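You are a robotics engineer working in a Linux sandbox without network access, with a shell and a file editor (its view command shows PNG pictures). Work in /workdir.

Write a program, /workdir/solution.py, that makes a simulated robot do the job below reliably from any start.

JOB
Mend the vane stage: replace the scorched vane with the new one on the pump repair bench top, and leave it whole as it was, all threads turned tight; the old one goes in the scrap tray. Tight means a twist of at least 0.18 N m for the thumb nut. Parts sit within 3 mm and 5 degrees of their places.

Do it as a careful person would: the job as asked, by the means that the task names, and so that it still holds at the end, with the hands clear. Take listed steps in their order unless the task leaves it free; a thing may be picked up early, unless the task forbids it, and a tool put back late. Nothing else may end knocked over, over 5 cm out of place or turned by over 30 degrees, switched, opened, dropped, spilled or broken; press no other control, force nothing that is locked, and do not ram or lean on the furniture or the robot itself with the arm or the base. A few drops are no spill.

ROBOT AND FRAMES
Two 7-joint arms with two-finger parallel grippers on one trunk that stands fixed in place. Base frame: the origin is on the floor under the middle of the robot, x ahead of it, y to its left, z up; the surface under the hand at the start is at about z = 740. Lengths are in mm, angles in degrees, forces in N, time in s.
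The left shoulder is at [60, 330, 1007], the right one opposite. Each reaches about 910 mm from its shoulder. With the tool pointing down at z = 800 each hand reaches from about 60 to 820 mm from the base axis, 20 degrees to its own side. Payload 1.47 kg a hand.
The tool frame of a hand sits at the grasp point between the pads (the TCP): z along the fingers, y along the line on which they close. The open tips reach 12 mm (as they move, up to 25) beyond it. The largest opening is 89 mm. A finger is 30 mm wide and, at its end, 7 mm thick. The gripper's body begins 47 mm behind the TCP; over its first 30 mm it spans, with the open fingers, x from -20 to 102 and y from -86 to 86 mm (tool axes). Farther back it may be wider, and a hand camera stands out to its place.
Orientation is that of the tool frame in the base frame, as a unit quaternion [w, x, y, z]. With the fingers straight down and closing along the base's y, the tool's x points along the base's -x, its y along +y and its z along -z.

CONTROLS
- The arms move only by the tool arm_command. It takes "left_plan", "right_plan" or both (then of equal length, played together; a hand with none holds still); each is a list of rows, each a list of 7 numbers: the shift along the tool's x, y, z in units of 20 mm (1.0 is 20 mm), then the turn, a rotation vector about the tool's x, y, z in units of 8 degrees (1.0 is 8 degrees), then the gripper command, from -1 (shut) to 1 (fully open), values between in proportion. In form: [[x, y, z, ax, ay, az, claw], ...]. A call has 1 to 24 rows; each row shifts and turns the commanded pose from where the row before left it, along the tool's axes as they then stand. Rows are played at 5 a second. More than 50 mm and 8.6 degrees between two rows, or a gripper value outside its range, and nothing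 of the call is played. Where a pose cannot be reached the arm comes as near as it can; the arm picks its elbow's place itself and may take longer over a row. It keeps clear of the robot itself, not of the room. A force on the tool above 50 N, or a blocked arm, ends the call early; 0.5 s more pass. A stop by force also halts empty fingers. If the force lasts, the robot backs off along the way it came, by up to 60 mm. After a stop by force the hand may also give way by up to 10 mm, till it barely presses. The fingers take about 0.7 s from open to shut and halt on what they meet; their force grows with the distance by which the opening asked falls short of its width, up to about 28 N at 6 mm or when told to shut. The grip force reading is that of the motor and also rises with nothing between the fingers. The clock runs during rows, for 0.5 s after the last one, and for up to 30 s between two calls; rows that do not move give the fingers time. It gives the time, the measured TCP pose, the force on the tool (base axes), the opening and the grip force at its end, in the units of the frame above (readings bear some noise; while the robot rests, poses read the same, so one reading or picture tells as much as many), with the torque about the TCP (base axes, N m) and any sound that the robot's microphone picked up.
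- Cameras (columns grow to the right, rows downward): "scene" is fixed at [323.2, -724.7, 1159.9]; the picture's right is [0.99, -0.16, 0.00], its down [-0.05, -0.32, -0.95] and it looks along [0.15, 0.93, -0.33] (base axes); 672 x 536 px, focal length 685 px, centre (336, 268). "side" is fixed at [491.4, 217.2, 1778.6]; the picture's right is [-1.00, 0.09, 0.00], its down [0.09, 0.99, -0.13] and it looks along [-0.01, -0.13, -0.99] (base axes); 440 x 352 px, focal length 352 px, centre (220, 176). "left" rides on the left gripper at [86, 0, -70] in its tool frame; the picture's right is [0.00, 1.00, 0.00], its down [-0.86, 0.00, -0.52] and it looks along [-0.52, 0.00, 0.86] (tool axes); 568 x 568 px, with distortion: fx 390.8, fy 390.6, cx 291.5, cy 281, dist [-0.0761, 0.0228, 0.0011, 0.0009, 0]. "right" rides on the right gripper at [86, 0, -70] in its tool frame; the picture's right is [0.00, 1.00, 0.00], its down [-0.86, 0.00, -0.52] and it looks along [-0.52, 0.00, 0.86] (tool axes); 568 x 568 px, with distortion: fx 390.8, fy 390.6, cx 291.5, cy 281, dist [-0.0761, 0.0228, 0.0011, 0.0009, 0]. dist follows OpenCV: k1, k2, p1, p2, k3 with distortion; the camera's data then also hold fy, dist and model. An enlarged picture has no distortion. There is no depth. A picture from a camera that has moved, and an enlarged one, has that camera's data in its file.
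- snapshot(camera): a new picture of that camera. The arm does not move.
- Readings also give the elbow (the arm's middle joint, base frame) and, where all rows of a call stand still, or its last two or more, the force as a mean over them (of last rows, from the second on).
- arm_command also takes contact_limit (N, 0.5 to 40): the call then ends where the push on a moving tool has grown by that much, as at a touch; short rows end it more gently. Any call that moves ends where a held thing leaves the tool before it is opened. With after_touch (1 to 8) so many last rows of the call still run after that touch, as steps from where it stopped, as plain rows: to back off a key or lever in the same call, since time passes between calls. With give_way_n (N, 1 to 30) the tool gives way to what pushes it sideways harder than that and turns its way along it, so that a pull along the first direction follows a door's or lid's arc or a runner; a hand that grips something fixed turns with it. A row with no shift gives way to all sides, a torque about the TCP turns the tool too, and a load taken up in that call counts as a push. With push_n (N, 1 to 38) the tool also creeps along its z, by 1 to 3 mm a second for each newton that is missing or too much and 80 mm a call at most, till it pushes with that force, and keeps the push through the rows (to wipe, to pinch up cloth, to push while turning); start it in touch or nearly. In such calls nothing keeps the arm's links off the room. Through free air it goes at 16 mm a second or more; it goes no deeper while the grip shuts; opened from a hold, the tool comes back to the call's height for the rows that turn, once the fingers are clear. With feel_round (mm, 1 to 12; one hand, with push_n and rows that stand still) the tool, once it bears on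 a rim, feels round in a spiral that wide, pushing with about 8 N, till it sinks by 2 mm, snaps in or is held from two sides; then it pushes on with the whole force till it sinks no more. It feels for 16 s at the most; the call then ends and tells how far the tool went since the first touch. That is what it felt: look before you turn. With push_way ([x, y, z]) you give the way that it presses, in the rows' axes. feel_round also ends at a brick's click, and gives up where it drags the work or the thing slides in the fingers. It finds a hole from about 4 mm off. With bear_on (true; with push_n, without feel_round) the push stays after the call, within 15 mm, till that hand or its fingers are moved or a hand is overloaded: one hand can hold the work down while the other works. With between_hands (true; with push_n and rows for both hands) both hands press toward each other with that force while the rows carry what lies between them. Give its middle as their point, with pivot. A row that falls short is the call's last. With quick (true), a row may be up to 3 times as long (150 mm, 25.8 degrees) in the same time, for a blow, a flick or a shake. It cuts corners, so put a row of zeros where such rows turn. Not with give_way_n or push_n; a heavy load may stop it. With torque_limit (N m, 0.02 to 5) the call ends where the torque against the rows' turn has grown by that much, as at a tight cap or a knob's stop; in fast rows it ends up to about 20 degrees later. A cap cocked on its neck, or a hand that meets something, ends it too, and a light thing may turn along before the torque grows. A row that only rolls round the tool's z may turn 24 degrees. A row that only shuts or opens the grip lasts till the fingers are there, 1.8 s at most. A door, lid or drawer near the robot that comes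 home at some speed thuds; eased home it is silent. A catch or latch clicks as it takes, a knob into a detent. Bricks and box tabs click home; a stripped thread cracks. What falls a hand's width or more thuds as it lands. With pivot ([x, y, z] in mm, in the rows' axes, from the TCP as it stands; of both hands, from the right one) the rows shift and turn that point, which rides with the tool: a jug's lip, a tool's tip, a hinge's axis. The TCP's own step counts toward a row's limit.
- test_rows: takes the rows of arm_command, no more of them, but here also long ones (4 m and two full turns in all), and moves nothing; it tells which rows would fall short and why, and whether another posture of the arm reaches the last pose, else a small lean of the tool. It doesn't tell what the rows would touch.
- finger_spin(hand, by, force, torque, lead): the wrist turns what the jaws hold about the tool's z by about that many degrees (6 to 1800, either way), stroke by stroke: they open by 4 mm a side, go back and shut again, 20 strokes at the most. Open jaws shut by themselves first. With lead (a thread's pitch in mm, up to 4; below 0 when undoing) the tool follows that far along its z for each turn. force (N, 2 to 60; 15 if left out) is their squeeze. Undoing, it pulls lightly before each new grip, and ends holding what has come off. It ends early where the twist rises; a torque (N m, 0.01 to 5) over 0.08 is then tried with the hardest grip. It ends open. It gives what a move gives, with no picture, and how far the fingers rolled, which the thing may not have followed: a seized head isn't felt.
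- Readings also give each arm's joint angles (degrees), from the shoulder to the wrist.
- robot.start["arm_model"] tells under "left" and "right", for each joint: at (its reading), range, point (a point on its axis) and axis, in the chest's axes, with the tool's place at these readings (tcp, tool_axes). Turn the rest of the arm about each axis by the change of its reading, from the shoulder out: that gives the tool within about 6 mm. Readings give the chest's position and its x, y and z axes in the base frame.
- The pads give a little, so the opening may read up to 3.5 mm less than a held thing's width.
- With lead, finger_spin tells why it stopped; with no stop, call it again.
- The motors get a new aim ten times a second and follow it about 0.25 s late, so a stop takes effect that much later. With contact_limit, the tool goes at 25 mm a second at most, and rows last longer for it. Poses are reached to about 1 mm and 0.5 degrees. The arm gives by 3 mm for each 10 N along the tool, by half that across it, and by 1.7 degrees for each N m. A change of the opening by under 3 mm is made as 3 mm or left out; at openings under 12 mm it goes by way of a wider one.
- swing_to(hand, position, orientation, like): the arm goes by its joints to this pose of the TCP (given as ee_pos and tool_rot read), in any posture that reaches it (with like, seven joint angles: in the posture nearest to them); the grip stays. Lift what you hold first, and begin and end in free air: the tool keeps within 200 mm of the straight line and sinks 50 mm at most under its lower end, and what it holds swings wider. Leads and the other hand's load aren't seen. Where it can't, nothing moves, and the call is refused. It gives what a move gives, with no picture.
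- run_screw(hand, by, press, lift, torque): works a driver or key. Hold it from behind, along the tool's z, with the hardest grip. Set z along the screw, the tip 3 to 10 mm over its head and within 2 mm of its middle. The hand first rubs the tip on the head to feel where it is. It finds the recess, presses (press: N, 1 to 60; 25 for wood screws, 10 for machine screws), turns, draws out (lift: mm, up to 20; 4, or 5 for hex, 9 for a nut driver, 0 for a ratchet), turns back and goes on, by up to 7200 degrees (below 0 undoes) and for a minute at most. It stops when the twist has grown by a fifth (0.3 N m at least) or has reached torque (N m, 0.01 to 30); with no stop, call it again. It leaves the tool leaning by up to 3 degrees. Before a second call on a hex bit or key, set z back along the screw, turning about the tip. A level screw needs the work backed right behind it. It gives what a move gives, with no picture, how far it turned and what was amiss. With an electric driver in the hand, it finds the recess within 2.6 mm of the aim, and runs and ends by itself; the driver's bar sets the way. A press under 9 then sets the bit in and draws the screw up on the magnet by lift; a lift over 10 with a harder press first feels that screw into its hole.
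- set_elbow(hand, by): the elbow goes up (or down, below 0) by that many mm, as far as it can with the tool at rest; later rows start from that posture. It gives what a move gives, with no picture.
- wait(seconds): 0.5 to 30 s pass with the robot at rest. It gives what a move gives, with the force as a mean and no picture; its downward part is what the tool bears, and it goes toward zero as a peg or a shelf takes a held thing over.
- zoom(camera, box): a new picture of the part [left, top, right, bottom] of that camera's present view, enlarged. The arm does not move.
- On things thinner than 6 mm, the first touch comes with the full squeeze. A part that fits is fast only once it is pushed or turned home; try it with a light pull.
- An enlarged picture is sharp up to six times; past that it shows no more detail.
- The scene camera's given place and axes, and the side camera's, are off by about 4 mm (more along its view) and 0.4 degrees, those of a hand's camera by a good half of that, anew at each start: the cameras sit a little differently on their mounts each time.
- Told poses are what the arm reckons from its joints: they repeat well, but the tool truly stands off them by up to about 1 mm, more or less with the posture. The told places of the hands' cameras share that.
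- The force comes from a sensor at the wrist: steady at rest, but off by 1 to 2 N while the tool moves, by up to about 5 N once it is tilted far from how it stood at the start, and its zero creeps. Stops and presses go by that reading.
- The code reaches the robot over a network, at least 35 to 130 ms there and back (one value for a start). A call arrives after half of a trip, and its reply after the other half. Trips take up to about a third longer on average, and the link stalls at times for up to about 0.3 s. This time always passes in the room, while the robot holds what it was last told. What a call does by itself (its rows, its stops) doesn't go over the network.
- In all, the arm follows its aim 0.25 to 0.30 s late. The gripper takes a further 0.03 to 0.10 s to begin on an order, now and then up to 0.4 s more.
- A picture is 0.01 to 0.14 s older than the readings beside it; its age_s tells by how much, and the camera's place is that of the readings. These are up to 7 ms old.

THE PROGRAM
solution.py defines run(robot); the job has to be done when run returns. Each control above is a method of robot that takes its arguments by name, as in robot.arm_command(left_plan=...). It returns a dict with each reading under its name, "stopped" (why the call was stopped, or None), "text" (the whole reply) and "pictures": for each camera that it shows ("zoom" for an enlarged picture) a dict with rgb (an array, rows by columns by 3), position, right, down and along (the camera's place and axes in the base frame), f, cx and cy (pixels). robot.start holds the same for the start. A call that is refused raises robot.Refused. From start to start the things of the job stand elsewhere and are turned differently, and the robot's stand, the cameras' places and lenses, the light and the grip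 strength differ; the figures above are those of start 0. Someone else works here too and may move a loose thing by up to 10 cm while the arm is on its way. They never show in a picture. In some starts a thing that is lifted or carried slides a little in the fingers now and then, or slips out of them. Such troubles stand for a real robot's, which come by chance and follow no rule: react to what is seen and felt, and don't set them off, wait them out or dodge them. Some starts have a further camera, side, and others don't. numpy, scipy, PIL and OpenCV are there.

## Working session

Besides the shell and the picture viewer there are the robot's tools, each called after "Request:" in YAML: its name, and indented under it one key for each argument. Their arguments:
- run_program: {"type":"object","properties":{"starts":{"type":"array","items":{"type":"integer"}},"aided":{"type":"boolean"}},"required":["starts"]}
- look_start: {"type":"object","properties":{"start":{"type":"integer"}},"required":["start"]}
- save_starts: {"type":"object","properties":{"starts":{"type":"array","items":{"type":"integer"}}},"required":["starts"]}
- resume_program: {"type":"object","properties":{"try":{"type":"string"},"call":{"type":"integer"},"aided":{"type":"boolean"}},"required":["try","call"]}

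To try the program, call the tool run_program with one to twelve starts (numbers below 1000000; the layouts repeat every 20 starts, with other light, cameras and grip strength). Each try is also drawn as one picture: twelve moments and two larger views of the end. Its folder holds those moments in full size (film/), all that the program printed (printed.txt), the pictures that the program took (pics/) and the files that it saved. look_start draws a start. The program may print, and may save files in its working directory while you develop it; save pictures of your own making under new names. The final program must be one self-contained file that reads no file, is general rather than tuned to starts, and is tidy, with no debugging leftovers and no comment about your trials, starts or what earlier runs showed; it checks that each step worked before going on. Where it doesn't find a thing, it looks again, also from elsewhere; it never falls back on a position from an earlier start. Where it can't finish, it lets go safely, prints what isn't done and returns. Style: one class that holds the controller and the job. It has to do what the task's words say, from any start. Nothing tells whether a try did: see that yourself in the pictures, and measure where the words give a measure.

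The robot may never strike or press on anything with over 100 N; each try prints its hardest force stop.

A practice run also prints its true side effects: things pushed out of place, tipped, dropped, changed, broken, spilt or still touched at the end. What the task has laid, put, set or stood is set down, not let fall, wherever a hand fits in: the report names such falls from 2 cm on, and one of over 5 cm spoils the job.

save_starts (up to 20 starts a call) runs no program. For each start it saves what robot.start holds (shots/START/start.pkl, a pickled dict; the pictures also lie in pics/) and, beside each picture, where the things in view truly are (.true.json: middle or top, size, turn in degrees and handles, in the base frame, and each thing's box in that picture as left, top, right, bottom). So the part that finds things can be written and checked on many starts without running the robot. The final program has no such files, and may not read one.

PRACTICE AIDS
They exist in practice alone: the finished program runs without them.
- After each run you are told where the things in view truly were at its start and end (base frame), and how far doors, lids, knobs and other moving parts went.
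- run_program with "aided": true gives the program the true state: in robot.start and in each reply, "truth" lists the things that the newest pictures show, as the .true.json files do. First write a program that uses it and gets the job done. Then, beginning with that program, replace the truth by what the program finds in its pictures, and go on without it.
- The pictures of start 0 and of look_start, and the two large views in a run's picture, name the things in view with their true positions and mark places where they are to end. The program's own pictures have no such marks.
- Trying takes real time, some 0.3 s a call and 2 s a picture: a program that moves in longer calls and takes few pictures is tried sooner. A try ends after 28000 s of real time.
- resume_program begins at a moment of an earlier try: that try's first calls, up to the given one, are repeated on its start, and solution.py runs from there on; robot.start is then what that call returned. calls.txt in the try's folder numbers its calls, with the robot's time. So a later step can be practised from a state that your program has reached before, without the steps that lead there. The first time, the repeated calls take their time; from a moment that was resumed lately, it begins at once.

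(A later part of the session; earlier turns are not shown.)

Request:
run_program:
  starts: [84,94,95,96,97,98,99,80,81,87]
  aided: true

```text
start 84: the program ran to its end; ended at 919 s after 559 calls; force stops 0; side effects: none; picture: runs/059_start84/film.png
truly, at the start (base frame, mm): vane middle [606.0, -350.0, 758.0], turned -90.0 degrees; stator ring middle [546.0, -100.0, 801.0], turned -90.0 degrees; end cover middle [546.0, -100.0, 828.0], turned -90.0 degrees; thumb nut middle [546.0, -50.0, 830.0], turned -90.0 degrees; thumb nut middle [546.0, -150.0, 830.0], turned -90.0 degrees; scrap top [573.0, 181.0, 744.0], turned -108.0 degrees; scrap tray middle [573.0, 181.0, 752.0], turned -108.0 degrees
truly, at the end (base frame, mm): vane middle [546.0, -121.0, 800.0], turned -90.0 degrees; stator ring middle [547.0, -99.0, 801.0], turned -90.0 degrees; end cover middle [546.0, -99.0, 828.0], turned -90.0 degrees; thumb nut middle [546.0, -50.0, 830.0], turned 89.0 degrees; thumb nut middle [546.0, -150.0, 830.0], turned 87.0 degrees; scorched vane middle [573.0, 181.0, 753.0], turned -29.0 degrees; scrap top [574.0, 180.0, 744.0], turned -108.0 degrees; scrap tray middle [574.0, 180.0, 752.0], turned -108.0 degrees
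 179.6   ! DROPPED thumb nut d112 at rel [-119.65  -59.39   37.51]
 407.4   ! DROPPED end cover d173 at rel [-149.46   74.27   35.28]
 516.8   ! DROPPED scorched vane d216 at rel [ 18.81 197.54  40.81]
end t 919.1 real 483 short 0 unwind 2 lost 3 seek 4

start 94: the program ran to its end; ended at 1253 s after 805 calls; force stops 0; side effects: none; picture: runs/059_start94/film.png
truly, at the start (base frame, mm): vane middle [506.0, -200.0, 758.0], turned -90.0 degrees; stator ring middle [446.0, 50.0, 801.0], turned -90.0 degrees; end cover middle [446.0, 50.0, 828.0], turned -90.0 degrees; thumb nut middle [446.0, 100.0, 830.0], turned -90.0 degrees; thumb nut middle [446.0, 0.0, 830.0], turned -90.0 degrees; scrap top [624.0, 248.0, 744.0], turned -91.0 degrees; vane stage leaflet middle [639.0, -73.0, 873.0], turned -88.0 degrees; scrap tray middle [624.0, 248.0, 752.0], turned -91.0 degrees
truly, at the end (base frame, mm): stator ring middle [447.0, 50.0, 801.0], turned -90.0 degrees; end cover middle [446.0, 51.0, 828.0], turned -90.0 degrees; thumb nut middle [446.0, 100.0, 830.0], turned 87.0 degrees; thumb nut middle [446.0, 0.0, 830.0], turned 70.0 degrees; scorched vane middle [616.0, 249.0, 758.0], turned 105.0 degrees; scrap top [624.0, 248.0, 744.0], turned -91.0 degrees; ring binder middle [736.0, 590.0, 899.0], turned -90.0 degrees
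 402.7   ! DROPPED new vane d128 at rel [  27.25 -134.01   38.8 ]
 530.1    ! DROPPED new vane d58 at rel [   5.8  -242.69   95.62]
 593.5    ! DROPPED new vane d71 at rel [ -29.59 -209.07   41.24]
end t 1253.0 real 638 short 0 unwind 5 lost 3 seek 8

start 95: the program ran to its end; ended at 907 s after 571 calls; force stops 0; side effects: none; picture: runs/059_start95/film.png
truly, at the start (base frame, mm): vane middle [556.0, -200.0, 758.0], turned -90.0 degrees; stator ring middle [496.0, 50.0, 801.0], turned -90.0 degrees; end cover middle [496.0, 50.0, 828.0], turned -90.0 degrees; thumb nut middle [496.0, 100.0, 830.0], turned -90.0 degrees; thumb nut middle [496.0, 0.0, 830.0], turned -90.0 degrees; scrap top [438.0, 266.0, 744.0], turned -122.0 degrees; scrap tray middle [438.0, 266.0, 752.0], turned -122.0 degrees
truly, at the end (base frame, mm): vane middle [496.0, 28.0, 800.0], turned -90.0 degrees; vane middle [496.0, 71.0, 800.0], turned -90.0 degrees; stator ring middle [496.0, 50.0, 801.0], turned -90.0 degrees; end cover middle [496.0, 50.0, 828.0], turned -90.0 degrees; thumb nut middle [496.0, 100.0, 830.0], turned 90.0 degrees; thumb nut middle [496.0, 0.0, 830.0], turned 83.0 degrees; scorched vane middle [438.0, 264.0, 747.0], turned -180.0 degrees; scrap top [439.0, 265.0, 744.0], turned -122.0 degrees; scrap tray middle [439.0, 265.0, 752.0], turned -122.0 degrees
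 279.1   ! DROPPED end cover d76 at rel [-75.09 -37.05 102.52]
 361.7    ! DROPPED end cover d109 at rel [-151.36  -45.44   37.38]
 465.7   ! DROPPED scorched vane d216 at rel [-52.67 188.96  40.83]
end t 907.4 real 518 short 0 unwind 2 lost 3 seek 4

start 96: the program ran to its end; ended at 759 s after 478 calls; force stops 0; side effects: none; picture: runs/059_start96/film.png
truly, at the start (base frame, mm): vane middle [656.0, -250.0, 758.0], turned -90.0 degrees; stator ring middle [596.0, 0.0, 801.0], turned -90.0 degrees; end cover middle [596.0, 0.0, 828.0], turned -90.0 degrees; thumb nut middle [596.0, 50.0, 830.0], turned -90.0 degrees; thumb nut middle [596.0, -50.0, 830.0], turned -90.0 degrees; scrap top [628.0, 274.0, 744.0], turned -103.0 degrees; scrap tray middle [628.0, 274.0, 752.0], turned -103.0 degrees
truly, at the end (base frame, mm): vane middle [597.0, -21.0, 800.0], turned -89.0 degrees; stator ring middle [597.0, 0.0, 801.0], turned -90.0 degrees; end cover middle [597.0, 1.0, 828.0], turned -90.0 degrees; thumb nut middle [596.0, 50.0, 830.0], turned 91.0 degrees; thumb nut middle [596.0, -50.0, 830.0], turned 76.0 degrees; scorched vane middle [627.0, 278.0, 758.0], turned -90.0 degrees; scrap top [628.0, 274.0, 744.0], turned -103.0 degrees
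 283.8   ! DROPPED end cover d143 at rel [-150.5    -0.49   36.51]
 345.1   ! DROPPED stator ring d46 at rel [-45.9   29.85 102.61]
end t 758.8 real 414 short 0 unwind 1 lost 2 seek 2

start 97: the program ran to its end; ended at 945 s after 605 calls; force stops 0; side effects: none; picture: runs/059_start97/film.png
truly, at the start (base frame, mm): vane middle [506.0, -150.0, 758.0], turned -90.0 degrees; stator ring middle [446.0, 100.0, 801.0], turned -90.0 degrees; end cover middle [446.0, 100.0, 828.0], turned -90.0 degrees; thumb nut middle [446.0, 150.0, 830.0], turned -90.0 degrees; thumb nut middle [446.0, 50.0, 830.0], turned -90.0 degrees; scrap top [609.0, 316.0, 744.0], turned -88.0 degrees; scrap tray middle [609.0, 316.0, 752.0], turned -88.0 degrees; vane stage leaflet middle [718.0, -6.0, 873.0], turned -95.0 degrees
truly, at the end (base frame, mm): vane middle [446.0, 121.0, 800.0], turned -90.0 degrees; stator ring middle [446.0, 100.0, 801.0], turned -90.0 degrees; end cover middle [446.0, 101.0, 828.0], turned -90.0 degrees; thumb nut middle [446.0, 150.0, 830.0], turned 90.0 degrees; thumb nut middle [446.0, 50.0, 830.0], turned 91.0 degrees; scorched vane middle [608.0, 316.0, 747.0], turned 135.0 degrees; scrap top [611.0, 316.0, 744.0], turned -88.0 degrees; ring binder middle [736.0, 640.0, 899.0], turned -90.0 degrees
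 349.2   ! DROPPED scorched vane d245 at rel [ -1.43 217.51  41.2 ]
 432.6   ! DROPPED scorched vane d98 at rel [ 58.4  207.49  81.72]
 503.7   ! DROPPED scorched vane d202 at rel [143.31 205.72 165.19]
end t 945.5 real 478 short 0 unwind 4 lost 4 seek 4

start 98: the program ran to its end; ended at 981 s after 630 calls; force stops 1, the hardest at 50 N; side effects: none; picture: runs/059_start98/film.png
truly, at the start (base frame, mm): vane middle [506.0, -300.0, 758.0], turned -90.0 degrees; stator ring middle [446.0, -50.0, 801.0], turned -90.0 degrees; end cover middle [446.0, -50.0, 828.0], turned -90.0 degrees; thumb nut middle [446.0, 0.0, 830.0], turned -90.0 degrees; thumb nut middle [446.0, -100.0, 830.0], turned -90.0 degrees; scrap top [474.0, 169.0, 744.0], turned -99.0 degrees; scrap tray middle [474.0, 169.0, 752.0], turned -99.0 degrees; vane stage leaflet middle [692.0, -138.0, 873.0], turned -103.0 degrees
truly, at the end (base frame, mm): vane middle [447.0, -71.0, 800.0], turned -90.0 degrees; vane middle [446.0, -29.0, 800.0], turned -90.0 degrees; stator ring middle [447.0, -50.0, 801.0], turned -90.0 degrees; end cover middle [446.0, -50.0, 828.0], turned -90.0 degrees; thumb nut middle [446.0, 0.0, 830.0], turned -105.0 degrees; thumb nut middle [446.0, -100.0, 830.0], turned 83.0 degrees; scorched vane middle [472.0, 167.0, 758.0], turned -90.0 degrees; scrap top [474.0, 169.0, 744.0], turned -99.0 degrees; scrap tray middle [474.0, 169.0, 752.0], turned -99.0 degrees
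 314.3   ! DROPPED end cover d146 at rel [ -90.94 -128.81   37.68]
 413.2   ! DROPPED stator ring d115 at rel [-121.59   14.53   53.55]
 592.0   ! DROPPED stator ring d32 at rel [-113.7    13.98   53.14]
end t 980.6 real 548 short 0 unwind 4 lost 4 seek 4

start 99: the program ran to its end; ended at 1005 s after 614 calls; force stops 0; side effects: none; picture: runs/059_start99/film.png
truly, at the start (base frame, mm): vane middle [506.0, -200.0, 758.0], turned -90.0 degrees; stator ring middle [446.0, 50.0, 801.0], turned -90.0 degrees; end cover middle [446.0, 50.0, 828.0], turned -90.0 degrees; thumb nut middle [446.0, 100.0, 830.0], turned -90.0 degrees; thumb nut middle [446.0, 0.0, 830.0], turned -90.0 degrees; scrap top [610.0, 315.0, 744.0], turned -94.0 degrees; vane stage leaflet middle [718.0, -73.0, 873.0], turned -104.0 degrees
truly, at the end (base frame, mm): 
 363.6   ! DROPPED scorched vane d193 at rel [  6.88 159.79  40.03]
 430.0   ! DROPPED scorched vane d125 at rel [ 65.8  265.67  50.16]
end t 1004.9 real 523 short 0 unwind 1 lost 4 seek 4

start 80: the program ran to its end; ended at 952 s after 619 calls; force stops 1, the hardest at 50 N; side effects: none; picture: runs/059_start80/film.png
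truly, at the start (base frame, mm): vane middle [506.0, -200.0, 758.0], turned -90.0 degrees; stator ring middle [446.0, 50.0, 801.0], turned -90.0 degrees; end cover middle [446.0, 50.0, 828.0], turned -90.0 degrees; thumb nut middle [446.0, 100.0, 830.0], turned -90.0 degrees; thumb nut middle [446.0, 0.0, 830.0], turned -90.0 degrees; scrap top [547.0, 359.0, 744.0], turned -123.0 degrees; scrap tray middle [547.0, 359.0, 752.0], turned -123.0 degrees; vane stage leaflet middle [719.0, 28.0, 873.0], turned -77.0 degrees
truly, at the end (base frame, mm): vane middle [446.0, 29.0, 800.0], turned -90.0 degrees; vane middle [446.0, 71.0, 800.0], turned -90.0 degrees; stator ring middle [446.0, 50.0, 801.0], turned -90.0 degrees; end cover middle [446.0, 50.0, 828.0], turned -90.0 degrees; thumb nut middle [446.0, 100.0, 830.0], turned 99.0 degrees; thumb nut middle [446.0, 0.0, 830.0], turned -57.0 degrees; scorched vane middle [540.0, 354.0, 758.0], turned -105.0 degrees; scrap top [547.0, 359.0, 744.0], turned -123.0 degrees; scrap tray middle [547.0, 359.0, 752.0], turned -123.0 degrees; ring binder middle [736.0, 590.0, 899.0], turned -90.0 degrees
 156.7   ! DROPPED thumb nut d22 at rel [ -0.4  -74.52 103.  ]
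 414.4   ! DROPPED stator ring d169 at rel [ -89.62 -141.17   37.15]
 614.2   ! DROPPED end cover d31 at rel [-91.75 146.48  36.54]
end t 951.6 real 486 short 0 unwind 2 lost 4 seek 4

start 81: the program ran to its end; ended at 1035 s after 642 calls; force stops 0; side effects: none; picture: runs/059_start81/film.png
truly, at the start (base frame, mm): vane middle [606.0, -200.0, 758.0], turned -90.0 degrees; stator ring middle [546.0, 50.0, 801.0], turned -90.0 degrees; end cover middle [546.0, 50.0, 828.0], turned -90.0 degrees; thumb nut middle [546.0, 100.0, 830.0], turned -90.0 degrees; thumb nut middle [546.0, 0.0, 830.0], turned -90.0 degrees; scrap top [476.0, 346.0, 744.0], turned -68.0 degrees; scrap tray middle [476.0, 346.0, 752.0], turned -68.0 degrees
truly, at the end (base frame, mm): vane middle [547.0, 29.0, 800.0], turned -90.0 degrees; vane middle [546.0, 71.0, 800.0], turned -90.0 degrees; stator ring middle [546.0, 50.0, 801.0], turned -90.0 degrees; end cover middle [546.0, 51.0, 828.0], turned -90.0 degrees; thumb nut middle [546.0, 100.0, 830.0], turned 152.0 degrees; thumb nut middle [546.0, 0.0, 830.0], turned 74.0 degrees; scorched vane middle [477.0, 345.0, 758.0], turned -90.0 degrees; scrap top [471.0, 362.0, 744.0], turned -72.0 degrees; scrap tray middle [471.0, 362.0, 752.0], turned -72.0 degrees
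 257.0   ! DROPPED thumb nut d34 at rel [-48.65  47.31 102.  ]
 369.8   ! DROPPED end cover d58 at rel [-75.98  -0.11  83.47]
 563.6   ! DROPPED stator ring d166 at rel [-120.99 -134.17   36.54]
end t 1035.0 real 587 short 1 unwind 2 lost 4 seek 5

start 87: the program ran to its end; ended at 749 s after 472 calls; force stops 0; side effects: none; picture: runs/059_start87/film.png
truly, at the start (base frame, mm): vane middle [656.0, -200.0, 758.0], turned -90.0 degrees; stator ring middle [596.0, 50.0, 801.0], turned -90.0 degrees; end cover middle [596.0, 50.0, 828.0], turned -90.0 degrees; thumb nut middle [596.0, 100.0, 830.0], turned -90.0 degrees; thumb nut middle [596.0, 0.0, 830.0], turned -90.0 degrees; scrap top [556.0, 280.0, 744.0], turned -63.0 degrees; scrap tray middle [556.0, 280.0, 752.0], turned -63.0 degrees
truly, at the end (base frame, mm): vane middle [596.0, 29.0, 800.0], turned -90.0 degrees; stator ring middle [596.0, 50.0, 801.0], turned -90.0 degrees; end cover middle [596.0, 50.0, 828.0], turned -90.0 degrees; thumb nut middle [596.0, 100.0, 830.0], turned 92.0 degrees; thumb nut middle [596.0, 0.0, 830.0], turned 71.0 degrees; scorched vane middle [556.0, 282.0, 753.0], turned 55.0 degrees; scrap top [556.0, 280.0, 744.0], turned -63.0 degrees; scrap tray middle [556.0, 280.0, 752.0], turned -63.0 degrees
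 357.2   ! DROPPED scorched vane d222 at rel [-39.82 197.54  41.8 ]
end t 749.3 real 396 short 0 unwind 1 lost 1 seek 1
```

```bash
cd /workdir; for s in 98 80 81; do echo "== $s"; grep -nE " # .*(force on|blocked)|SHORT" -B4 -A3 runs/059_start$s/log.txt | cut -c1-190; done; tail -4 runs/059_start99/log.txt | cut -c1-150;  tail -qn1 runs/059_*/log.txt | sort | uniq -c
```

```text
== 98
== 80
== 81
8-  64.6  fit (v7,v8,v9,v10,v11,v12) <544.7 51.2 741.0 y90.1> d [-0.92 -3.71  0.    0.    0.    0.05] q0.76 mount [2.58 2.42 1.85 0.   0.   0.  ]
9-  64.6  fit (v7,v8,v9,v10,v11,v12) <544.8 51.2 741.0 y90.1> d [ 0.02 -0.04  0.    0.    0.   -0.03] q0.91 mount [ 0.77 -0.4  -0.11 -0.11 -0.26 -0.06]
10-  64.6 measure = True 
11-  70.5 part_in v13 new vane <604.8 -198.8 745.0 y0.0> 150 = <749.9 -120.3 745.0 y107.4> q0.60 s0.35
12:  78.8 TRAVEL SHORT <747.4 -112.2 846.4 y-72.6 t9.3,-29.8> at <733.3 -121.8 1035.3 y-56.7 t15.9,-23.8> J [37.2, 61.9, -49.6, 24.3, 14.4, 92.5, 71.8]
13-  79.8 part_in v14 new vane <749.9 -120.3 745.0 y-72.6> 18 = None q0.40 s0.35
14-  83.7 part_in v15 new vane <604.8 -198.8 745.0 y0.0> 150 = <606.1 -198.5 744.9 y88.2> q0.86 s1.00
15-  87.1 part_in v16 new vane <606.1 -198.5 744.9 y-91.8> 18 = <605.7 -197.7 744.9 y90.1> q1.00 s1.00
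 983.0  > tighten right thumb nut
0.02 0.19 0.24 0.17 0.12 0.04 0.23 0.30 0.31 0.41 0.37  994.5  tighten = True 
 999.1  nut_rise thumb nut = 0.03 q0.98 s0.76
The vane stage is mended.
     10 The vane stage is mended.
```

```bash
cd /workdir && ls dev runs | head -120 && cat dev/mk.sh && wc -l dev/p1_vision.py dev/p2_job.py
```

```text
dev:
base.py
core.py
dims.py
e1.py
e2.py
e3.py
e4.py
e5.py
e6.py
e7.py
e8.py
ed.py
final.py
final_056.py
final_057.py
lay.py
lv.py
mk.sh
mos.py
old
p1_vision.py
p2_job.py
p2_job_b49.py
p3_log.py
seeks.py
sm.sh
t1.py
t10.py
t11.py
t12.py
t13.py
t2.py
t3.py
t4.py
t5.py
t6.py
t7.py
t8.py
t9.py
t_cal.py
t_start.py
tv.py
vis.py

runs:
002_start0
003_start0
004_start0
005_start0
006_start0
007_start0
008_start0
009_start0
010_start0
011_start0
012_start0
013_start0
014_start1
014_start2
015_start1
016_start1
017_start1
017_start3
017_start4
017_start7
018_start0
018_start3
018_start4
018_start5
019_start6
019_start7
019_start8
019_start9
020_start0
020_start3
020_start4
020_start5
021_start17
021_start18
021_start7
021_start9
022_start17
022_start18
022_start7
022_start9
023_start6
024_start9
025_start6
026_start6
027_start6
028_start8
029_start9
030_start6
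031_start9
032_start0
032_start1
032_start14
032_start16
032_start2
032_start3
032_start4
032_start6
033_start16
034_start0
035_start16
036_start4
037_start0
038_start16
039_start10
039_start11
039_start12
039_start13
039_start15
039_start17
039_start18
039_start19
039_start5
039_start7
cd /workdir; cat dev/p1_vision.py dev/p2_job.py > dev/final.py
if [ "$1" = final ]; then cp dev/final.py solution.py; else cat dev/final.py dev/p3_log.py $2 > solution.py; fi
python3 -m py_compile solution.py && echo ok
  386 dev/p1_vision.py
 1382 dev/p2_job.py
 1768 total
```

```bash
cd /workdir && sed -n 1,520p dev/p2_job.py
```

```text
# A block is an upright box with round corners: half length, half width, bottom, top, corner radius.
STAGE_BLOCKS = [(85, 60, 0, 6, 0), (38, 38, 0, 46, 38), (68, 45, 40, 46, 22)]
ROTOR_BLOCK = (24, 24, 46, 75, 22)
STUD_BLOCK = (5, 5, 46, 95, 5)
TRAY_BLOCK = (66, 51, 0, 26, 8)
HOLDER_BLOCKS = [(46, 20, 0, 5, 0), (14, 8, 0, 14, 0)]
BINDER_BLOCK = (150, 50, 0, 320, 0)     # kept clear of, at the far left of the bench
FRONT = 210         # the bench reaches farther than this in front of the stage
LEAFLET = 97        # the leaflet stands at least this far behind the stage,
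LEAFLET_STEPS = [(0, 40), (15, 100), (35, 160), (55, 270)]      # and leans back


def outside(block, points):
    """How far points lie outside a block: sideways, and above or below it."""
    half_length, half_width, bottom, top, radius = block
    flat = abs(points[..., :2]) - (half_length - radius, half_width - radius)
    side = np.linalg.norm(np.maximum(flat, 0), axis=-1) + np.minimum(flat.max(axis=-1), 0) - radius
    return side, np.maximum(bottom - points[..., 2], points[..., 2] - top)


def gripper(opening):
    """Points on the outside of the fingers, the gripper, its camera and the wrist, in the tool's frame."""
    half, tip = opening / 2, finger_length(opening)
    layers = [(tip - back, (0, 7 if back < 12 else 10), 5) for back in range(0, 31, 6)]
    layers += [(tip - 38, (0, 14), 4), (tip - 46, (0, 11, 22), 4), (max(tip - 58, -40), (0, 14, 28, 42), 4)]
    fingers = [box_corners(np.linspace(-15, 15, count), side * (half + np.array(out)), (z,))
               for z, out, count in layers for side in (-1, 1)]
    return np.vstack([*fingers, box_corners((-20, 0, 20), np.linspace(-half - 42, half + 42, 9), (-47,)),
                      box_corners(np.linspace(35, 102, 6), (-22, -7, 7, 22), (-47,)),
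                      box_corners((-40, 0, 40), (-55, 0, 55), (-90, -120, -150))])


def apart(poses, distance, count):
    """The first few poses that lie some distance from one another."""
    chosen = []
    for pose in poses:
        if len(chosen) < count and all(gap(pose, other) > distance for other in chosen):
            chosen.append(pose)
    return chosen


def sloped(pitch, roll=0.0):
    """The way down in the frame of a tool whose camera side is raised by a pitch."""
    pitch, roll = np.radians([pitch, roll])
    return np.array([-np.sin(pitch) * np.cos(roll), np.sin(roll), np.cos(pitch) * np.cos(roll)])


def hanging(down, yaw):
    """The tool at the origin with this way down, and with its camera side turned to a yaw."""
    tool = DOWN @ nudge(np.r_[0, 0, 0, Rotation.align_vectors([(0, 0, 1)], [down])[0].as_rotvec(degrees=True)])
    return frame(yaw=yaw - yaw_of(tool)) @ tool


def corner_hold(x, z, yaw, pitch):
    """The pose of a pitched tool that has the lowest corner of its shut pads at this place."""
    return frame(x, 0, z, yaw) @ DOWN @ nudge([0, 0, 0, 0, pitch, 0]) @ frame(15, 0, -finger_length(6))


# Upright fingers jam between the rotor and the stud, so a vane is held with a corner of the pads.
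VANE_HOLDS = (corner_hold(-7.5, 22.4, 0, 33), corner_hold(-3.7, 22.2, 180, 45))
SHOULDER = {"left": (60, 330), "right": (60, -330)}
SHOULDER_HEIGHT, UPPER_ARM, FOREARM = 1007.0, 298.0, 351.0
REACH = 680.0       # from a shoulder, with the tool pointing down
TRUNK = 250.0       # the wrist needs this much room ahead of the robot's middle
BENCH = 740.0       # rough height of the bench top; a touch on the stage gives the exact one
LOOSE = 30.0        # height of the loose things, which may be anywhere on the bench
STUD_TOP = 95.0
PITCH = 1.0
THREAD = 6.0        # how far a nut rises till it is free
STROKE = 238.0      # one turn of the wrist on a nut
TIGHT = 0.30        # twist aimed for, in N m
TILTS = (-30, 60)   # how far the camera side of the tool can be lowered and raised over the bench
TRIES = 25


@dataclass
class Grip:
    """Two opposite faces of a part."""
    pose: np.ndarray    # in the middle between them, with y across
    width: float
    half: tuple         # of a face, along x and z

    @property
    def opening(self):
        return min(self.width + 10, 89)


@dataclass(eq=False)
class Part:
    name: str
    colour: str
    edges: np.ndarray   # those seen from above while it stands upright
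    rims: np.ndarray    # all of them
    face: np.ndarray    # points that show its colour from above
    blocks: list
    grips: list         # the first is for the upright part
    hold: np.ndarray    # pose of the TCP on the upright part
    opening: float      # of the fingers that come for it
    period: int         # the turn after which it is the same again
    totter: float       # the lean from which it falls back on its foot
    seat: np.ndarray    # its place in the stage's frame
    either_way_up: bool = True
    pose: np.ndarray = None     # where it was last seen or left
    lost: bool = False          # it has fallen from there
    places: tuple = ()          # where it has been set down so far

    @property
    def size(self):
        return max(block[0] for block in self.blocks)

    @property
    def middle(self):
        return np.array([0, 0, self.blocks[0][3] / 2])


def nut(side):
    face = np.vstack([arc(0, 0, 14, 8), arc(0, 0, 9, 12.5), arc(0, 0, 4, 12.5)])[:, :3]
    grips = [Grip(frame(z=7, yaw=yaw), 25.4, (3, 7)) for yaw in range(0, 180, 15)]
    return Part("thumb nut", "yellow", NUT_EDGES, NUT_RIMS, face, [(13, 13, 0, 14, 13)],
                grips + [Grip(nudge([0, 0, 7, 90, 0, 0]), 14, (8, 8))],
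                frame(z=27.5) @ DOWN, 36, 15, 35, frame(side * STUD, 0, 83))


def cover():
    grips = [Grip(frame(z=17, yaw=yaw), 25, (3, 7)) for yaw in range(0, 180, 30)]
    grips += [Grip(frame(z=3.5, yaw=yaw), 77.5, (3, 3.5)) for yaw in (-36, -18, 0, 18, 36)]
    return Part("end cover", "white", COVER_EDGES, COVER_RIMS, arc(0, 0, 7, 30)[:, :3],
                [(39, 39, 0, 7, 39), (61, 11, 0, 7, 11), (13, 13, 7, 24, 13)], grips,
                frame(z=35) @ DOWN, 44, 180, 70, frame(z=76), either_way_up=False)


def ring():
    grips = [Grip(frame(z=15, yaw=yaw), 78, (3, 15)) for yaw in (0, -18, 18, -36, 36)]
    return Part("stator ring", "red", RING_EDGES, RING_RIMS, arc(0, 0, 30, 35.5)[:, :3],
                [(39, 39, 0, 30, 39), (61, 11, 0, 30, 11)], grips,
                frame(z=26) @ DOWN, 89, 180, 40, frame(z=46))


def vane(name, colour, rims):
    grips = [Grip(frame(z=14.5), 6, (9, 14.5)), Grip(frame(z=14.5, yaw=90), 18, (3, 14.5)),
             Grip(nudge([0, 0, 14.5, 90, 0, 0]), 29, (9, 3))]
    return Part(name, colour, VANE_EDGES, rims, box_corners((-6, -3, 0, 3, 6), (-1, 1), (29,)),
                [(9, 3, 0, 29, 0)], grips, VANE_HOLDS[0], 20, 180, 6, frame(-21.4, 0, 46))


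class Unfinished(Exception):
    """The job cannot go on."""


class Lost(Exception):
    """The part that was carried has left the fingers."""


class VaneJob:
    """Controls both arms and mends the vane stage."""

    def __init__(self, robot):
        self.robot = robot
        self.state = robot.start
        self.aim = {hand: self.tool(hand) for hand in SHOULDER}
        self.claw = {hand: 1.0 for hand in SHOULDER}
        self.mount = {hand: np.eye(4) for hand in SHOULDER}
        self.pad_offset = dict.fromkeys(SHOULDER, 0.0)      # of the middle between the pads, along the tool's y
        self.stages = {hand: frame(520, 0, BENCH, 90) for hand in SHOULDER}     # as each hand reckons it
        self.hand = "right"     # the hand at work
        self.held = None        # the part in that hand,
        self.grasp = None       # its pose in the tool's frame
        self.width = None       # and its width between the pads
        self.tray = None
        self.holder = None
        self.rotor_sides = (-1, 1)      # to which the rotor may stand off the stage's middle
        self.astray = None      # the part that was last searched for
        self.failed_holds = []
        self.first_tools = dict(self.aim)
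        self.first_views = {hand: View(robot.start["pictures"][hand], np.eye(4), self.tool(hand), 89)
                            for hand in SHOULDER}
        self.nuts, self.cover, self.ring = [nut(-1), nut(1)], cover(), ring()
        self.old = vane("scorched vane", "dark", np.vstack([VANE_RIMS, SCORE_LINES]))
        self.new = vane("new vane", "orange", VANE_RIMS)

    # Readings

    def reading(self, name):
        return self.state[f"{self.hand}_{name}"]

    def tool(self, hand=None):
        hand = hand or self.hand
        pose = frame(*self.state[hand + "_ee_pos"])
        pose[:3, :3] = Rotation.from_quat(np.roll(self.state[hand + "_tool_rot"], -1)).as_matrix()
        return pose

    @property
    def stage(self):
        return self.stages[self.hand]

    @property
    def bench(self):
        return self.stage[2, 3]

    def bearing(self, pose):
        """The direction of a pose from the shoulder: a tool with this yaw has its wrist in mid range."""
        x, y = pose[:2, 3] - SHOULDER[self.hand]
        return float(np.degrees(np.arctan2(y, x)))

    def wind(self, pose):
        """How far the wrist is turned from mid range with the tool in this pose."""
        lean = 20 if self.hand == "right" else -20
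        return wrap(yaw_of(pose) - self.bearing(pose) - lean) + lean

    def wrist_bend(self, tool):
        """How far the tool points below the line of the forearm, as a sine. At 0 the wrist flips over."""
        wrist = apply(tool, (0, 0, -247)) - (*SHOULDER[self.hand], SHOULDER_HEIGHT)
        outward = wrist[:2] / np.linalg.norm(wrist[:2])
        reach = np.linalg.norm(wrist[:2]) + 76 * tool[2, 2]
        span = np.hypot(reach, wrist[2])
        fold = np.arccos(np.clip((FOREARM ** 2 + span ** 2 - UPPER_ARM ** 2) / (2 * FOREARM * span), -1, 1))
        slope = np.arctan2(wrist[2], reach) - fold - np.radians(13)
        return float(tool[:3, 2] @ np.r_[np.sin(slope) * outward, -np.cos(slope)])

    def strain(self, tool):
        """How awkward a pose of the tool is for the arm."""
        outward = (tool[:2, 3] - SHOULDER[self.hand]) / np.linalg.norm(tool[:2, 3] - SHOULDER[self.hand])
        slant = tool[:2, 2] @ outward
        wrist, wind = apply(tool, (0, 0, -240)), abs(self.wind(tool))
        reach = np.linalg.norm(wrist[:2] - SHOULDER[self.hand])
        return (0.02 * wind + 0.5 * max(wind - 125, 0) + 0.3 * max(reach - REACH, 300 - reach, TRUNK - wrist[0], 0)
                + 60 * max(abs(slant) - 0.5, 0) + 80 * max(0.3 - self.wrist_bend(tool), 0))

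    def look(self, at=None, radius=0):
        """A picture from the hand's camera at rest, enlarged to a radius around a point if one is given."""
        self.state = self.robot.wait(seconds=0.5)
        if at is None:
            picture = self.robot.snapshot(camera=self.hand)["pictures"][self.hand]
        else:
            whole, tool = self.first_views[self.hand], self.first_tools[self.hand]
            at = apply(tool @ np.linalg.inv(self.tool()), at)
            size = len(whole.rgb)
            half = min(radius * whole.focal[0] / np.linalg.norm(at - whole.pose[:3, 3]), size / 2)
            middle = np.clip(whole.project(at), half, size - half)
            box = [int(value) for value in np.r_[middle - half, middle + half]]
            picture = self.robot.zoom(camera=self.hand, box=box)["pictures"]["zoom"]
        return View(picture, self.mount[self.hand], self.tool(), self.reading("grip_width"))

    # What stands where

    def blocks(self, but=None):
        """The known things but for one part, as poses with their blocks."""
        blocks = [(self.stage, block) for block in STAGE_BLOCKS]
        blocks += [(self.stage @ frame(side * ROTOR), ROTOR_BLOCK) for side in self.rotor_sides]
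        blocks += [(self.stage @ frame(side * STUD), STUD_BLOCK) for side in (-1, 1)]
        blocks += [(self.tray, TRAY_BLOCK), (frame(*self.stage[:3, 3]) @ frame(290, 540), BINDER_BLOCK)]
        blocks += [(self.holder, block) for block in HOLDER_BLOCKS]
        parts = [part for part in (*self.nuts, self.cover, self.ring, self.new, self.old) if part.pose is not None]
        blocks += [(part.pose, block) for part in parts if part is not but for block in part.blocks]
        foot = max([self.stage[0, 3] + LEAFLET] + [apply(part.pose, part.middle)[0] + 40 for part in parts
                                                   if part is self.astray])
        nook, edge = (0, 0) if self.tray is None else self.tray[:2, 3] + (60, -75)      # no leaflet by the tray
        blocks += [(frame(front + back + 200, edge + side * 500, self.bench), (200, 500, 0, top, 0))
                   for side, front in ((-1, foot), (1, max(foot, nook))) for back, top in LEAFLET_STEPS]
        return [(pose, block) for pose, block in blocks if pose is not None]

    def room(self, points, but=None):
        """The distance from each point to the nearest of the known things; below 0 within one."""
        room = np.full(points.shape[:-1], np.inf)
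        for pose, block in self.blocks(but):
            side, over = outside(block, apply(np.linalg.inv(pose), points))
            room = np.minimum(room, np.hypot(side.clip(0), over.clip(0)) + np.maximum(side, over).clip(None, 0))
        return room

    def floor(self, points, margin, but=None):
        """The height of the highest thing within a margin of each point, as seen from above."""
        floor = np.full(points.shape[:-1], self.bench)
        for pose, block in self.blocks(but):
            side, _ = outside(block, apply(np.linalg.inv(frame(*pose[:3, 3], yaw_of(pose))), points))
            floor = np.where(side < margin, np.maximum(floor, pose[2, 3] + block[3]), floor)
        return floor

    def load(self):
        """Points on the held part, in the tool's frame."""
        return apply(self.grasp, self.held.rims[::3, :3]) if self.held else np.zeros((0, 3))

    # Motion

    def play(self, rows, **limits):
        """Play rows of shift and turn. Tells whether they ran to their end."""
        for first in range(0, len(rows), 24):
            plan = [[float(value) for value in row] for row in rows[first:first + 24]]
            self.state = self.robot.arm_command(**{self.hand + "_plan": plan}, **limits)
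            if self.state["stopped"]:
                self.aim[self.hand] = self.tool()
            if self.held and self.reading("grip_width") < self.width - 4.5:
                self.held.pose, self.held.lost, self.held = self.tool() @ self.grasp, True, None
                self.grip(self.width + 12)      # it may still be caught by an edge
                raise Lost
            if self.state["stopped"]:
                return False
        return True

    def way_to(self, target, pace=30):
        """Poses along a straight line, turning the way which keeps the wrist in its range."""
        start = self.aim[self.hand]
        swing = self.wind(target) + self.bearing(target) - self.wind(start) - self.bearing(start)
        rest = step_of(between(frame(yaw=swing) @ start, target))[3:]
        shift = target[:3, 3] - start[:3, 3]
        turn = abs(swing) + np.linalg.norm(rest)
        count = int(np.ceil(max(np.linalg.norm(shift) / pace, turn / 8.2, 1)))
        poses = []
        for share in np.linspace(0, 1, count + 1):
            pose = frame(yaw=swing * share) @ start @ nudge(np.r_[0, 0, 0, rest * share])
            pose[:3, 3] = start[:3, 3] + shift * share
            poses.append(pose)
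        return poses

    def rows_to(self, target):
        poses = self.way_to(target, 40)
        self.aim[self.hand] = target
        return [self.row(step_of(between(a, b))) for a, b in zip(poses, poses[1:])]

    def rows_round(self, angle, rise=0.0):
        """Rows that only roll the tool, anticlockwise as seen from above."""
        count = int(np.ceil(abs(angle) / 23.9))
        step = np.array([0, 0, -rise, 0, 0, -angle])
        self.aim[self.hand] = self.aim[self.hand] @ nudge(step)
        return [self.row(step / count) for _ in range(count)]

    def rows_grip(self, opening):
        self.claw[self.hand] = float(np.clip(2 * opening / 89 - 1, -1, 1))
        return [self.row(np.zeros(6))]

    def rows_true(self):
        """A row that makes up for most of what the tool stands off its aim."""
        aim = self.aim[self.hand]
        return [self.row(np.r_[0.7 * (aim[:3, 3] - self.tool()[:3, 3]) @ aim[:3, :3], 0, 0, 0])]

    def row(self, step):
        return np.r_[step[:3] / 20, step[3:] / 8, self.claw[self.hand]]

    def grip(self, opening):
        self.play(self.rows_grip(opening))

    def move(self, target, **limits):
        return self.play(self.rows_to(target), **limits)

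    def rise(self, by):
        return self.move(frame(z=by) @ self.aim[self.hand])

    def miss(self):
        """How far the tool stands off its aim. The arm moves in steps of about a millimetre."""
        off = self.tool()[:3, 3] - self.aim[self.hand][:3, 3]
        return float(np.linalg.norm(off * (1, 1, 0.5)))

    def settle(self, target):
        """Go to a pose close by, and correct what the arm leaves over."""
        self.move(target)
        for _ in range(3):
            if self.miss() < 0.65 or np.linalg.norm(self.reading("ft_force")) > 6:
                break
            self.play(self.rows_true())

    def go_over(self, target):
        """Go over what is in the way to a pose, or to the lowest free one above it. Tells whether the arm got there.

        A part is carried no higher than the way asks for.
        """
        start, way = self.aim[self.hand], np.array(self.way_to(target))
        points = apply(way, np.vstack([gripper(self.reading("grip_width")), self.load()]))
        floor = np.maximum(self.floor(points, 14, self.held), self.bench + LOOSE) + 7
        free = way[:, 2, 3] + (floor - points[..., 2]).max(axis=1)
        wish = np.full(len(way), min(start[2, 3], target[2, 3])) if self.held else way[:, 2, 3]
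        heights = np.max([wish, free, np.r_[free[1:], free[-1]], np.r_[free[0], free[:-1]]], axis=0)
        heights[0] = max(heights[0], start[2, 3])
        end = at_height(target, max(target[2, 3], free[-1]))
        rows = [row for pose in [*map(at_height, way, heights), end] for row in self.rows_to(pose)]
        arrived = self.play([row for row in rows if abs(row[:6]).max() > 1e-4])
        off = step_of(between(self.tool(), end))
        if not arrived or np.linalg.norm(off[:3]) > 4 or np.linalg.norm(off[3:]) > 3:
            self.aim[self.hand] = self.tool()
            return False
        return True

    def unwind(self, slack=80):
        """If the shoulder or the wrist has gone round, or the wrist has flipped, rise and swing the arm back."""
        side, joints = -np.sign(SHOULDER[self.hand][1]), self.reading("joint angles")
        shoulder, wrist = joints[0] - side * self.bearing(self.tool()), joints[6] + side * self.wind(self.tool())
        if abs(shoulder) < slack and abs(wrist) < 180 and joints[5] > 0:
            return False
        for x, y in ((0, 0), (-60, -60 * side), (-60, 60 * side)):
            if self.tool()[2, 3] < self.bench + 200:
                self.go_over(frame(x, y) @ at_height(self.aim[self.hand], self.bench + 280))
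        tool = self.tool()
        turn = np.roll(Rotation.from_matrix(tool[:3, :3]).as_quat(), 1)
        like = np.array([side * self.bearing(tool), 20, 0, 110, 0, 50, -side * self.wind(tool)])
        with suppress(self.robot.Refused):
            if tool[2, 3] > self.bench + 200:
                self.state = self.robot.swing_to(hand=self.hand, position=tool[:3, 3].tolist(),
                                                 orientation=turn.tolist(), like=like.tolist())
        self.aim[self.hand] = self.tool()
        return True

    def travel(self, target):
        """Go over what is in the way to a pose, and see that the arm has a good posture there."""
        if not self.held:
            self.unwind()
        arrived = self.go_over(target)
        if not (arrived and self.held) and self.unwind(80 if arrived else 25):
            arrived = self.go_over(target)
        return arrived

    def feel_to(self, target, force=5):
        """Go to a pose or to a touch. Tells how far short of the pose the tool has stayed."""
        way = target[:3, 3] - self.tool()[:3, 3]
        way /= np.linalg.norm(way)
        for _ in range(3):
            before = self.tool()[:3, 3]
            if self.move(target, contact_limit=force) or (self.tool()[:3, 3] - before) @ way < 1:
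                break
        return float((target[:3, 3] - self.tool()[:3, 3]) @ way)

    def use(self, hand):
        """Go on with this hand, with the other one out of the way."""
        if hand != self.hand:
            self.rest()
            self.hand = hand

    def rest_pose(self, hand):
        side = np.sign(SHOULDER[hand][1])
        out = np.clip(side * self.stage[1, 3] + 460, 360, 500)
        return frame(350, side * out, self.bench + 330, -side * 90) @ DOWN

    def within_reach(self, pose, hand):
        """Whether a hand gets to a pose well, and clear of the other one at rest."""
        other = "left" if hand == "right" else "right"
        return np.linalg.norm(pose[:2, 3] - SHOULDER[hand]) < REACH and gap(pose, self.rest_pose(other)) > 230

    def use_for(self, pose, hand):
        """Go on with this hand, or with the nearer one if a pose is out of its reach."""
        nearer = min(SHOULDER, key=lambda name: np.linalg.norm(pose[:2, 3] - SHOULDER[name]))
        self.use(hand if self.within_reach(pose, hand) else nearer)

    def rest(self):
        """Take the hand out of the way, to its own side."""
        pose = self.rest_pose(self.hand)
        self.go_over(frame(z=60) @ self.aim[self.hand])
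        self.unwind(slack=180)
        if not self.go_over(pose) and gap(self.tool(), pose) > 30:
            self.travel(at_height(pose, self.aim[self.hand][2, 3]))
            self.go_over(pose)
        self.unwind()

    # Finding things

    def outlooks(self, around):
        """Pictures from more and more places around a pose."""
        for x, y, height, turn in ((0, 0, 250, 90), (0, 0, 250, -90), (-90, 110, 300, 0), (-90, -110, 300, 0),
                                   (-60, 200, 340, -90), (-60, -200, 340, 90)):
            spot = frame(min(around[0, 3] + x, 620), around[1, 3] + y, self.bench + height)
            self.travel(spot @ frame(yaw=self.bearing(spot) + turn) @ DOWN)
            yield self.look()

    def stage_in(self, views, half):
        """The closed stage in these pictures, or None."""
        best, best_score = None, 0.5
        for view in views:
            for guess in search(view, CLOSED_EDGES, self.stage, half, range(0, 180, 15), cell=1.5):
                pose, _, score = fit([view], CLOSED_EDGES, guess, (4, 4, 4, 0, 0, 8), reaches=(8, 5, 3, 2, 1.2))
                nuts = min(view.share("yellow", apply(pose @ part.seat, part.face)) for part in self.nuts)
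                wall = view.share("red", apply(pose, np.vstack([arc(0, 0, z, 39)[:, :3] for z in (52, 60, 68)])))
                score += min(nuts, 0.3) + min(wall, 0.1) * 3 - 0.4
                if score > best_score:
                    best, best_score = pose @ frame(yaw=180 * (abs(wrap(yaw_of(pose) - 45)) > 90)), score
        return best

    def find_stage(self):
        stage = self.stage_in(self.first_views.values(), 260)
        if stage is None:
            self.use("left")
            found = (self.stage_in([view], 300) for view in self.outlooks(self.stage))
            stage = next((pose for pose in found if pose is not None), None)
        if stage is None:
            raise Unfinished("the vane stage was not found")
        self.stages = dict.fromkeys(SHOULDER, stage)

    def measure(self):
        """Measure the stage, and how the camera sits on this hand, by a touch and from several sides."""
        def above(height, turn, along=0):
            return frame(*apply(stage, (along, 0, height)), self.bearing(stage) + turn) @ DOWN

        def look():
            return self.look(apply(stage, (0, 0, 90)), 74)

        stage, turn, knob = self.stage, 90 * np.sign(self.wind(self.aim[self.hand])), 100 + finger_length(0)
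        self.travel(above(190, turn))
        self.grip(89)
        views = [look()]
        stage = self.stage_in(views, 30)
        if stage is None:
            return False
        self.play(self.rows_grip(0) + self.rows_to(above(knob + 20, turn)))
        if self.feel_to(above(knob - 22, turn), force=3) < 1:
            return False
        stage = at_height(stage, self.tool()[2, 3] - knob)
        self.play(self.rows_to(above(140, turn)) + self.rows_grip(89))
        for roll, height, along in ((0, 140, 0), (-turn, 150, -45), (0, 150, 45), (-turn, 140, 0), (0, 190, 0)):
            turn += roll
            self.play(self.rows_round(roll) + self.rows_to(above(height, turn, along)))
            views.append(look())
        stage, shift, _ = fit(views, CLOSED_EDGES, stage, (3, 3, 0, 0, 0, 1), (2.5, 2.5, 4, 0, 0, 0),
                              reaches=(10, 8, 5, 5, 3, 2))
        for view in views:
            view.pose = view.pose @ shift
        stage, rest, score = fit(views, CLOSED_EDGES, stage, (3, 3, 0, 0, 0, 4), (2.5, 2.5, 3, 0.4, 0.4, 0.4),
                                 reaches=(2, 1.2, 0.7, 0.5))
        if score > 0.6:
            self.stages[self.hand], self.mount[self.hand] = stage, shift @ rest
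        return score > 0.6

    def survey(self):
        if not any(self.measure() for _ in range(4)):
            raise Unfinished("the vane stage could not be measured")
```

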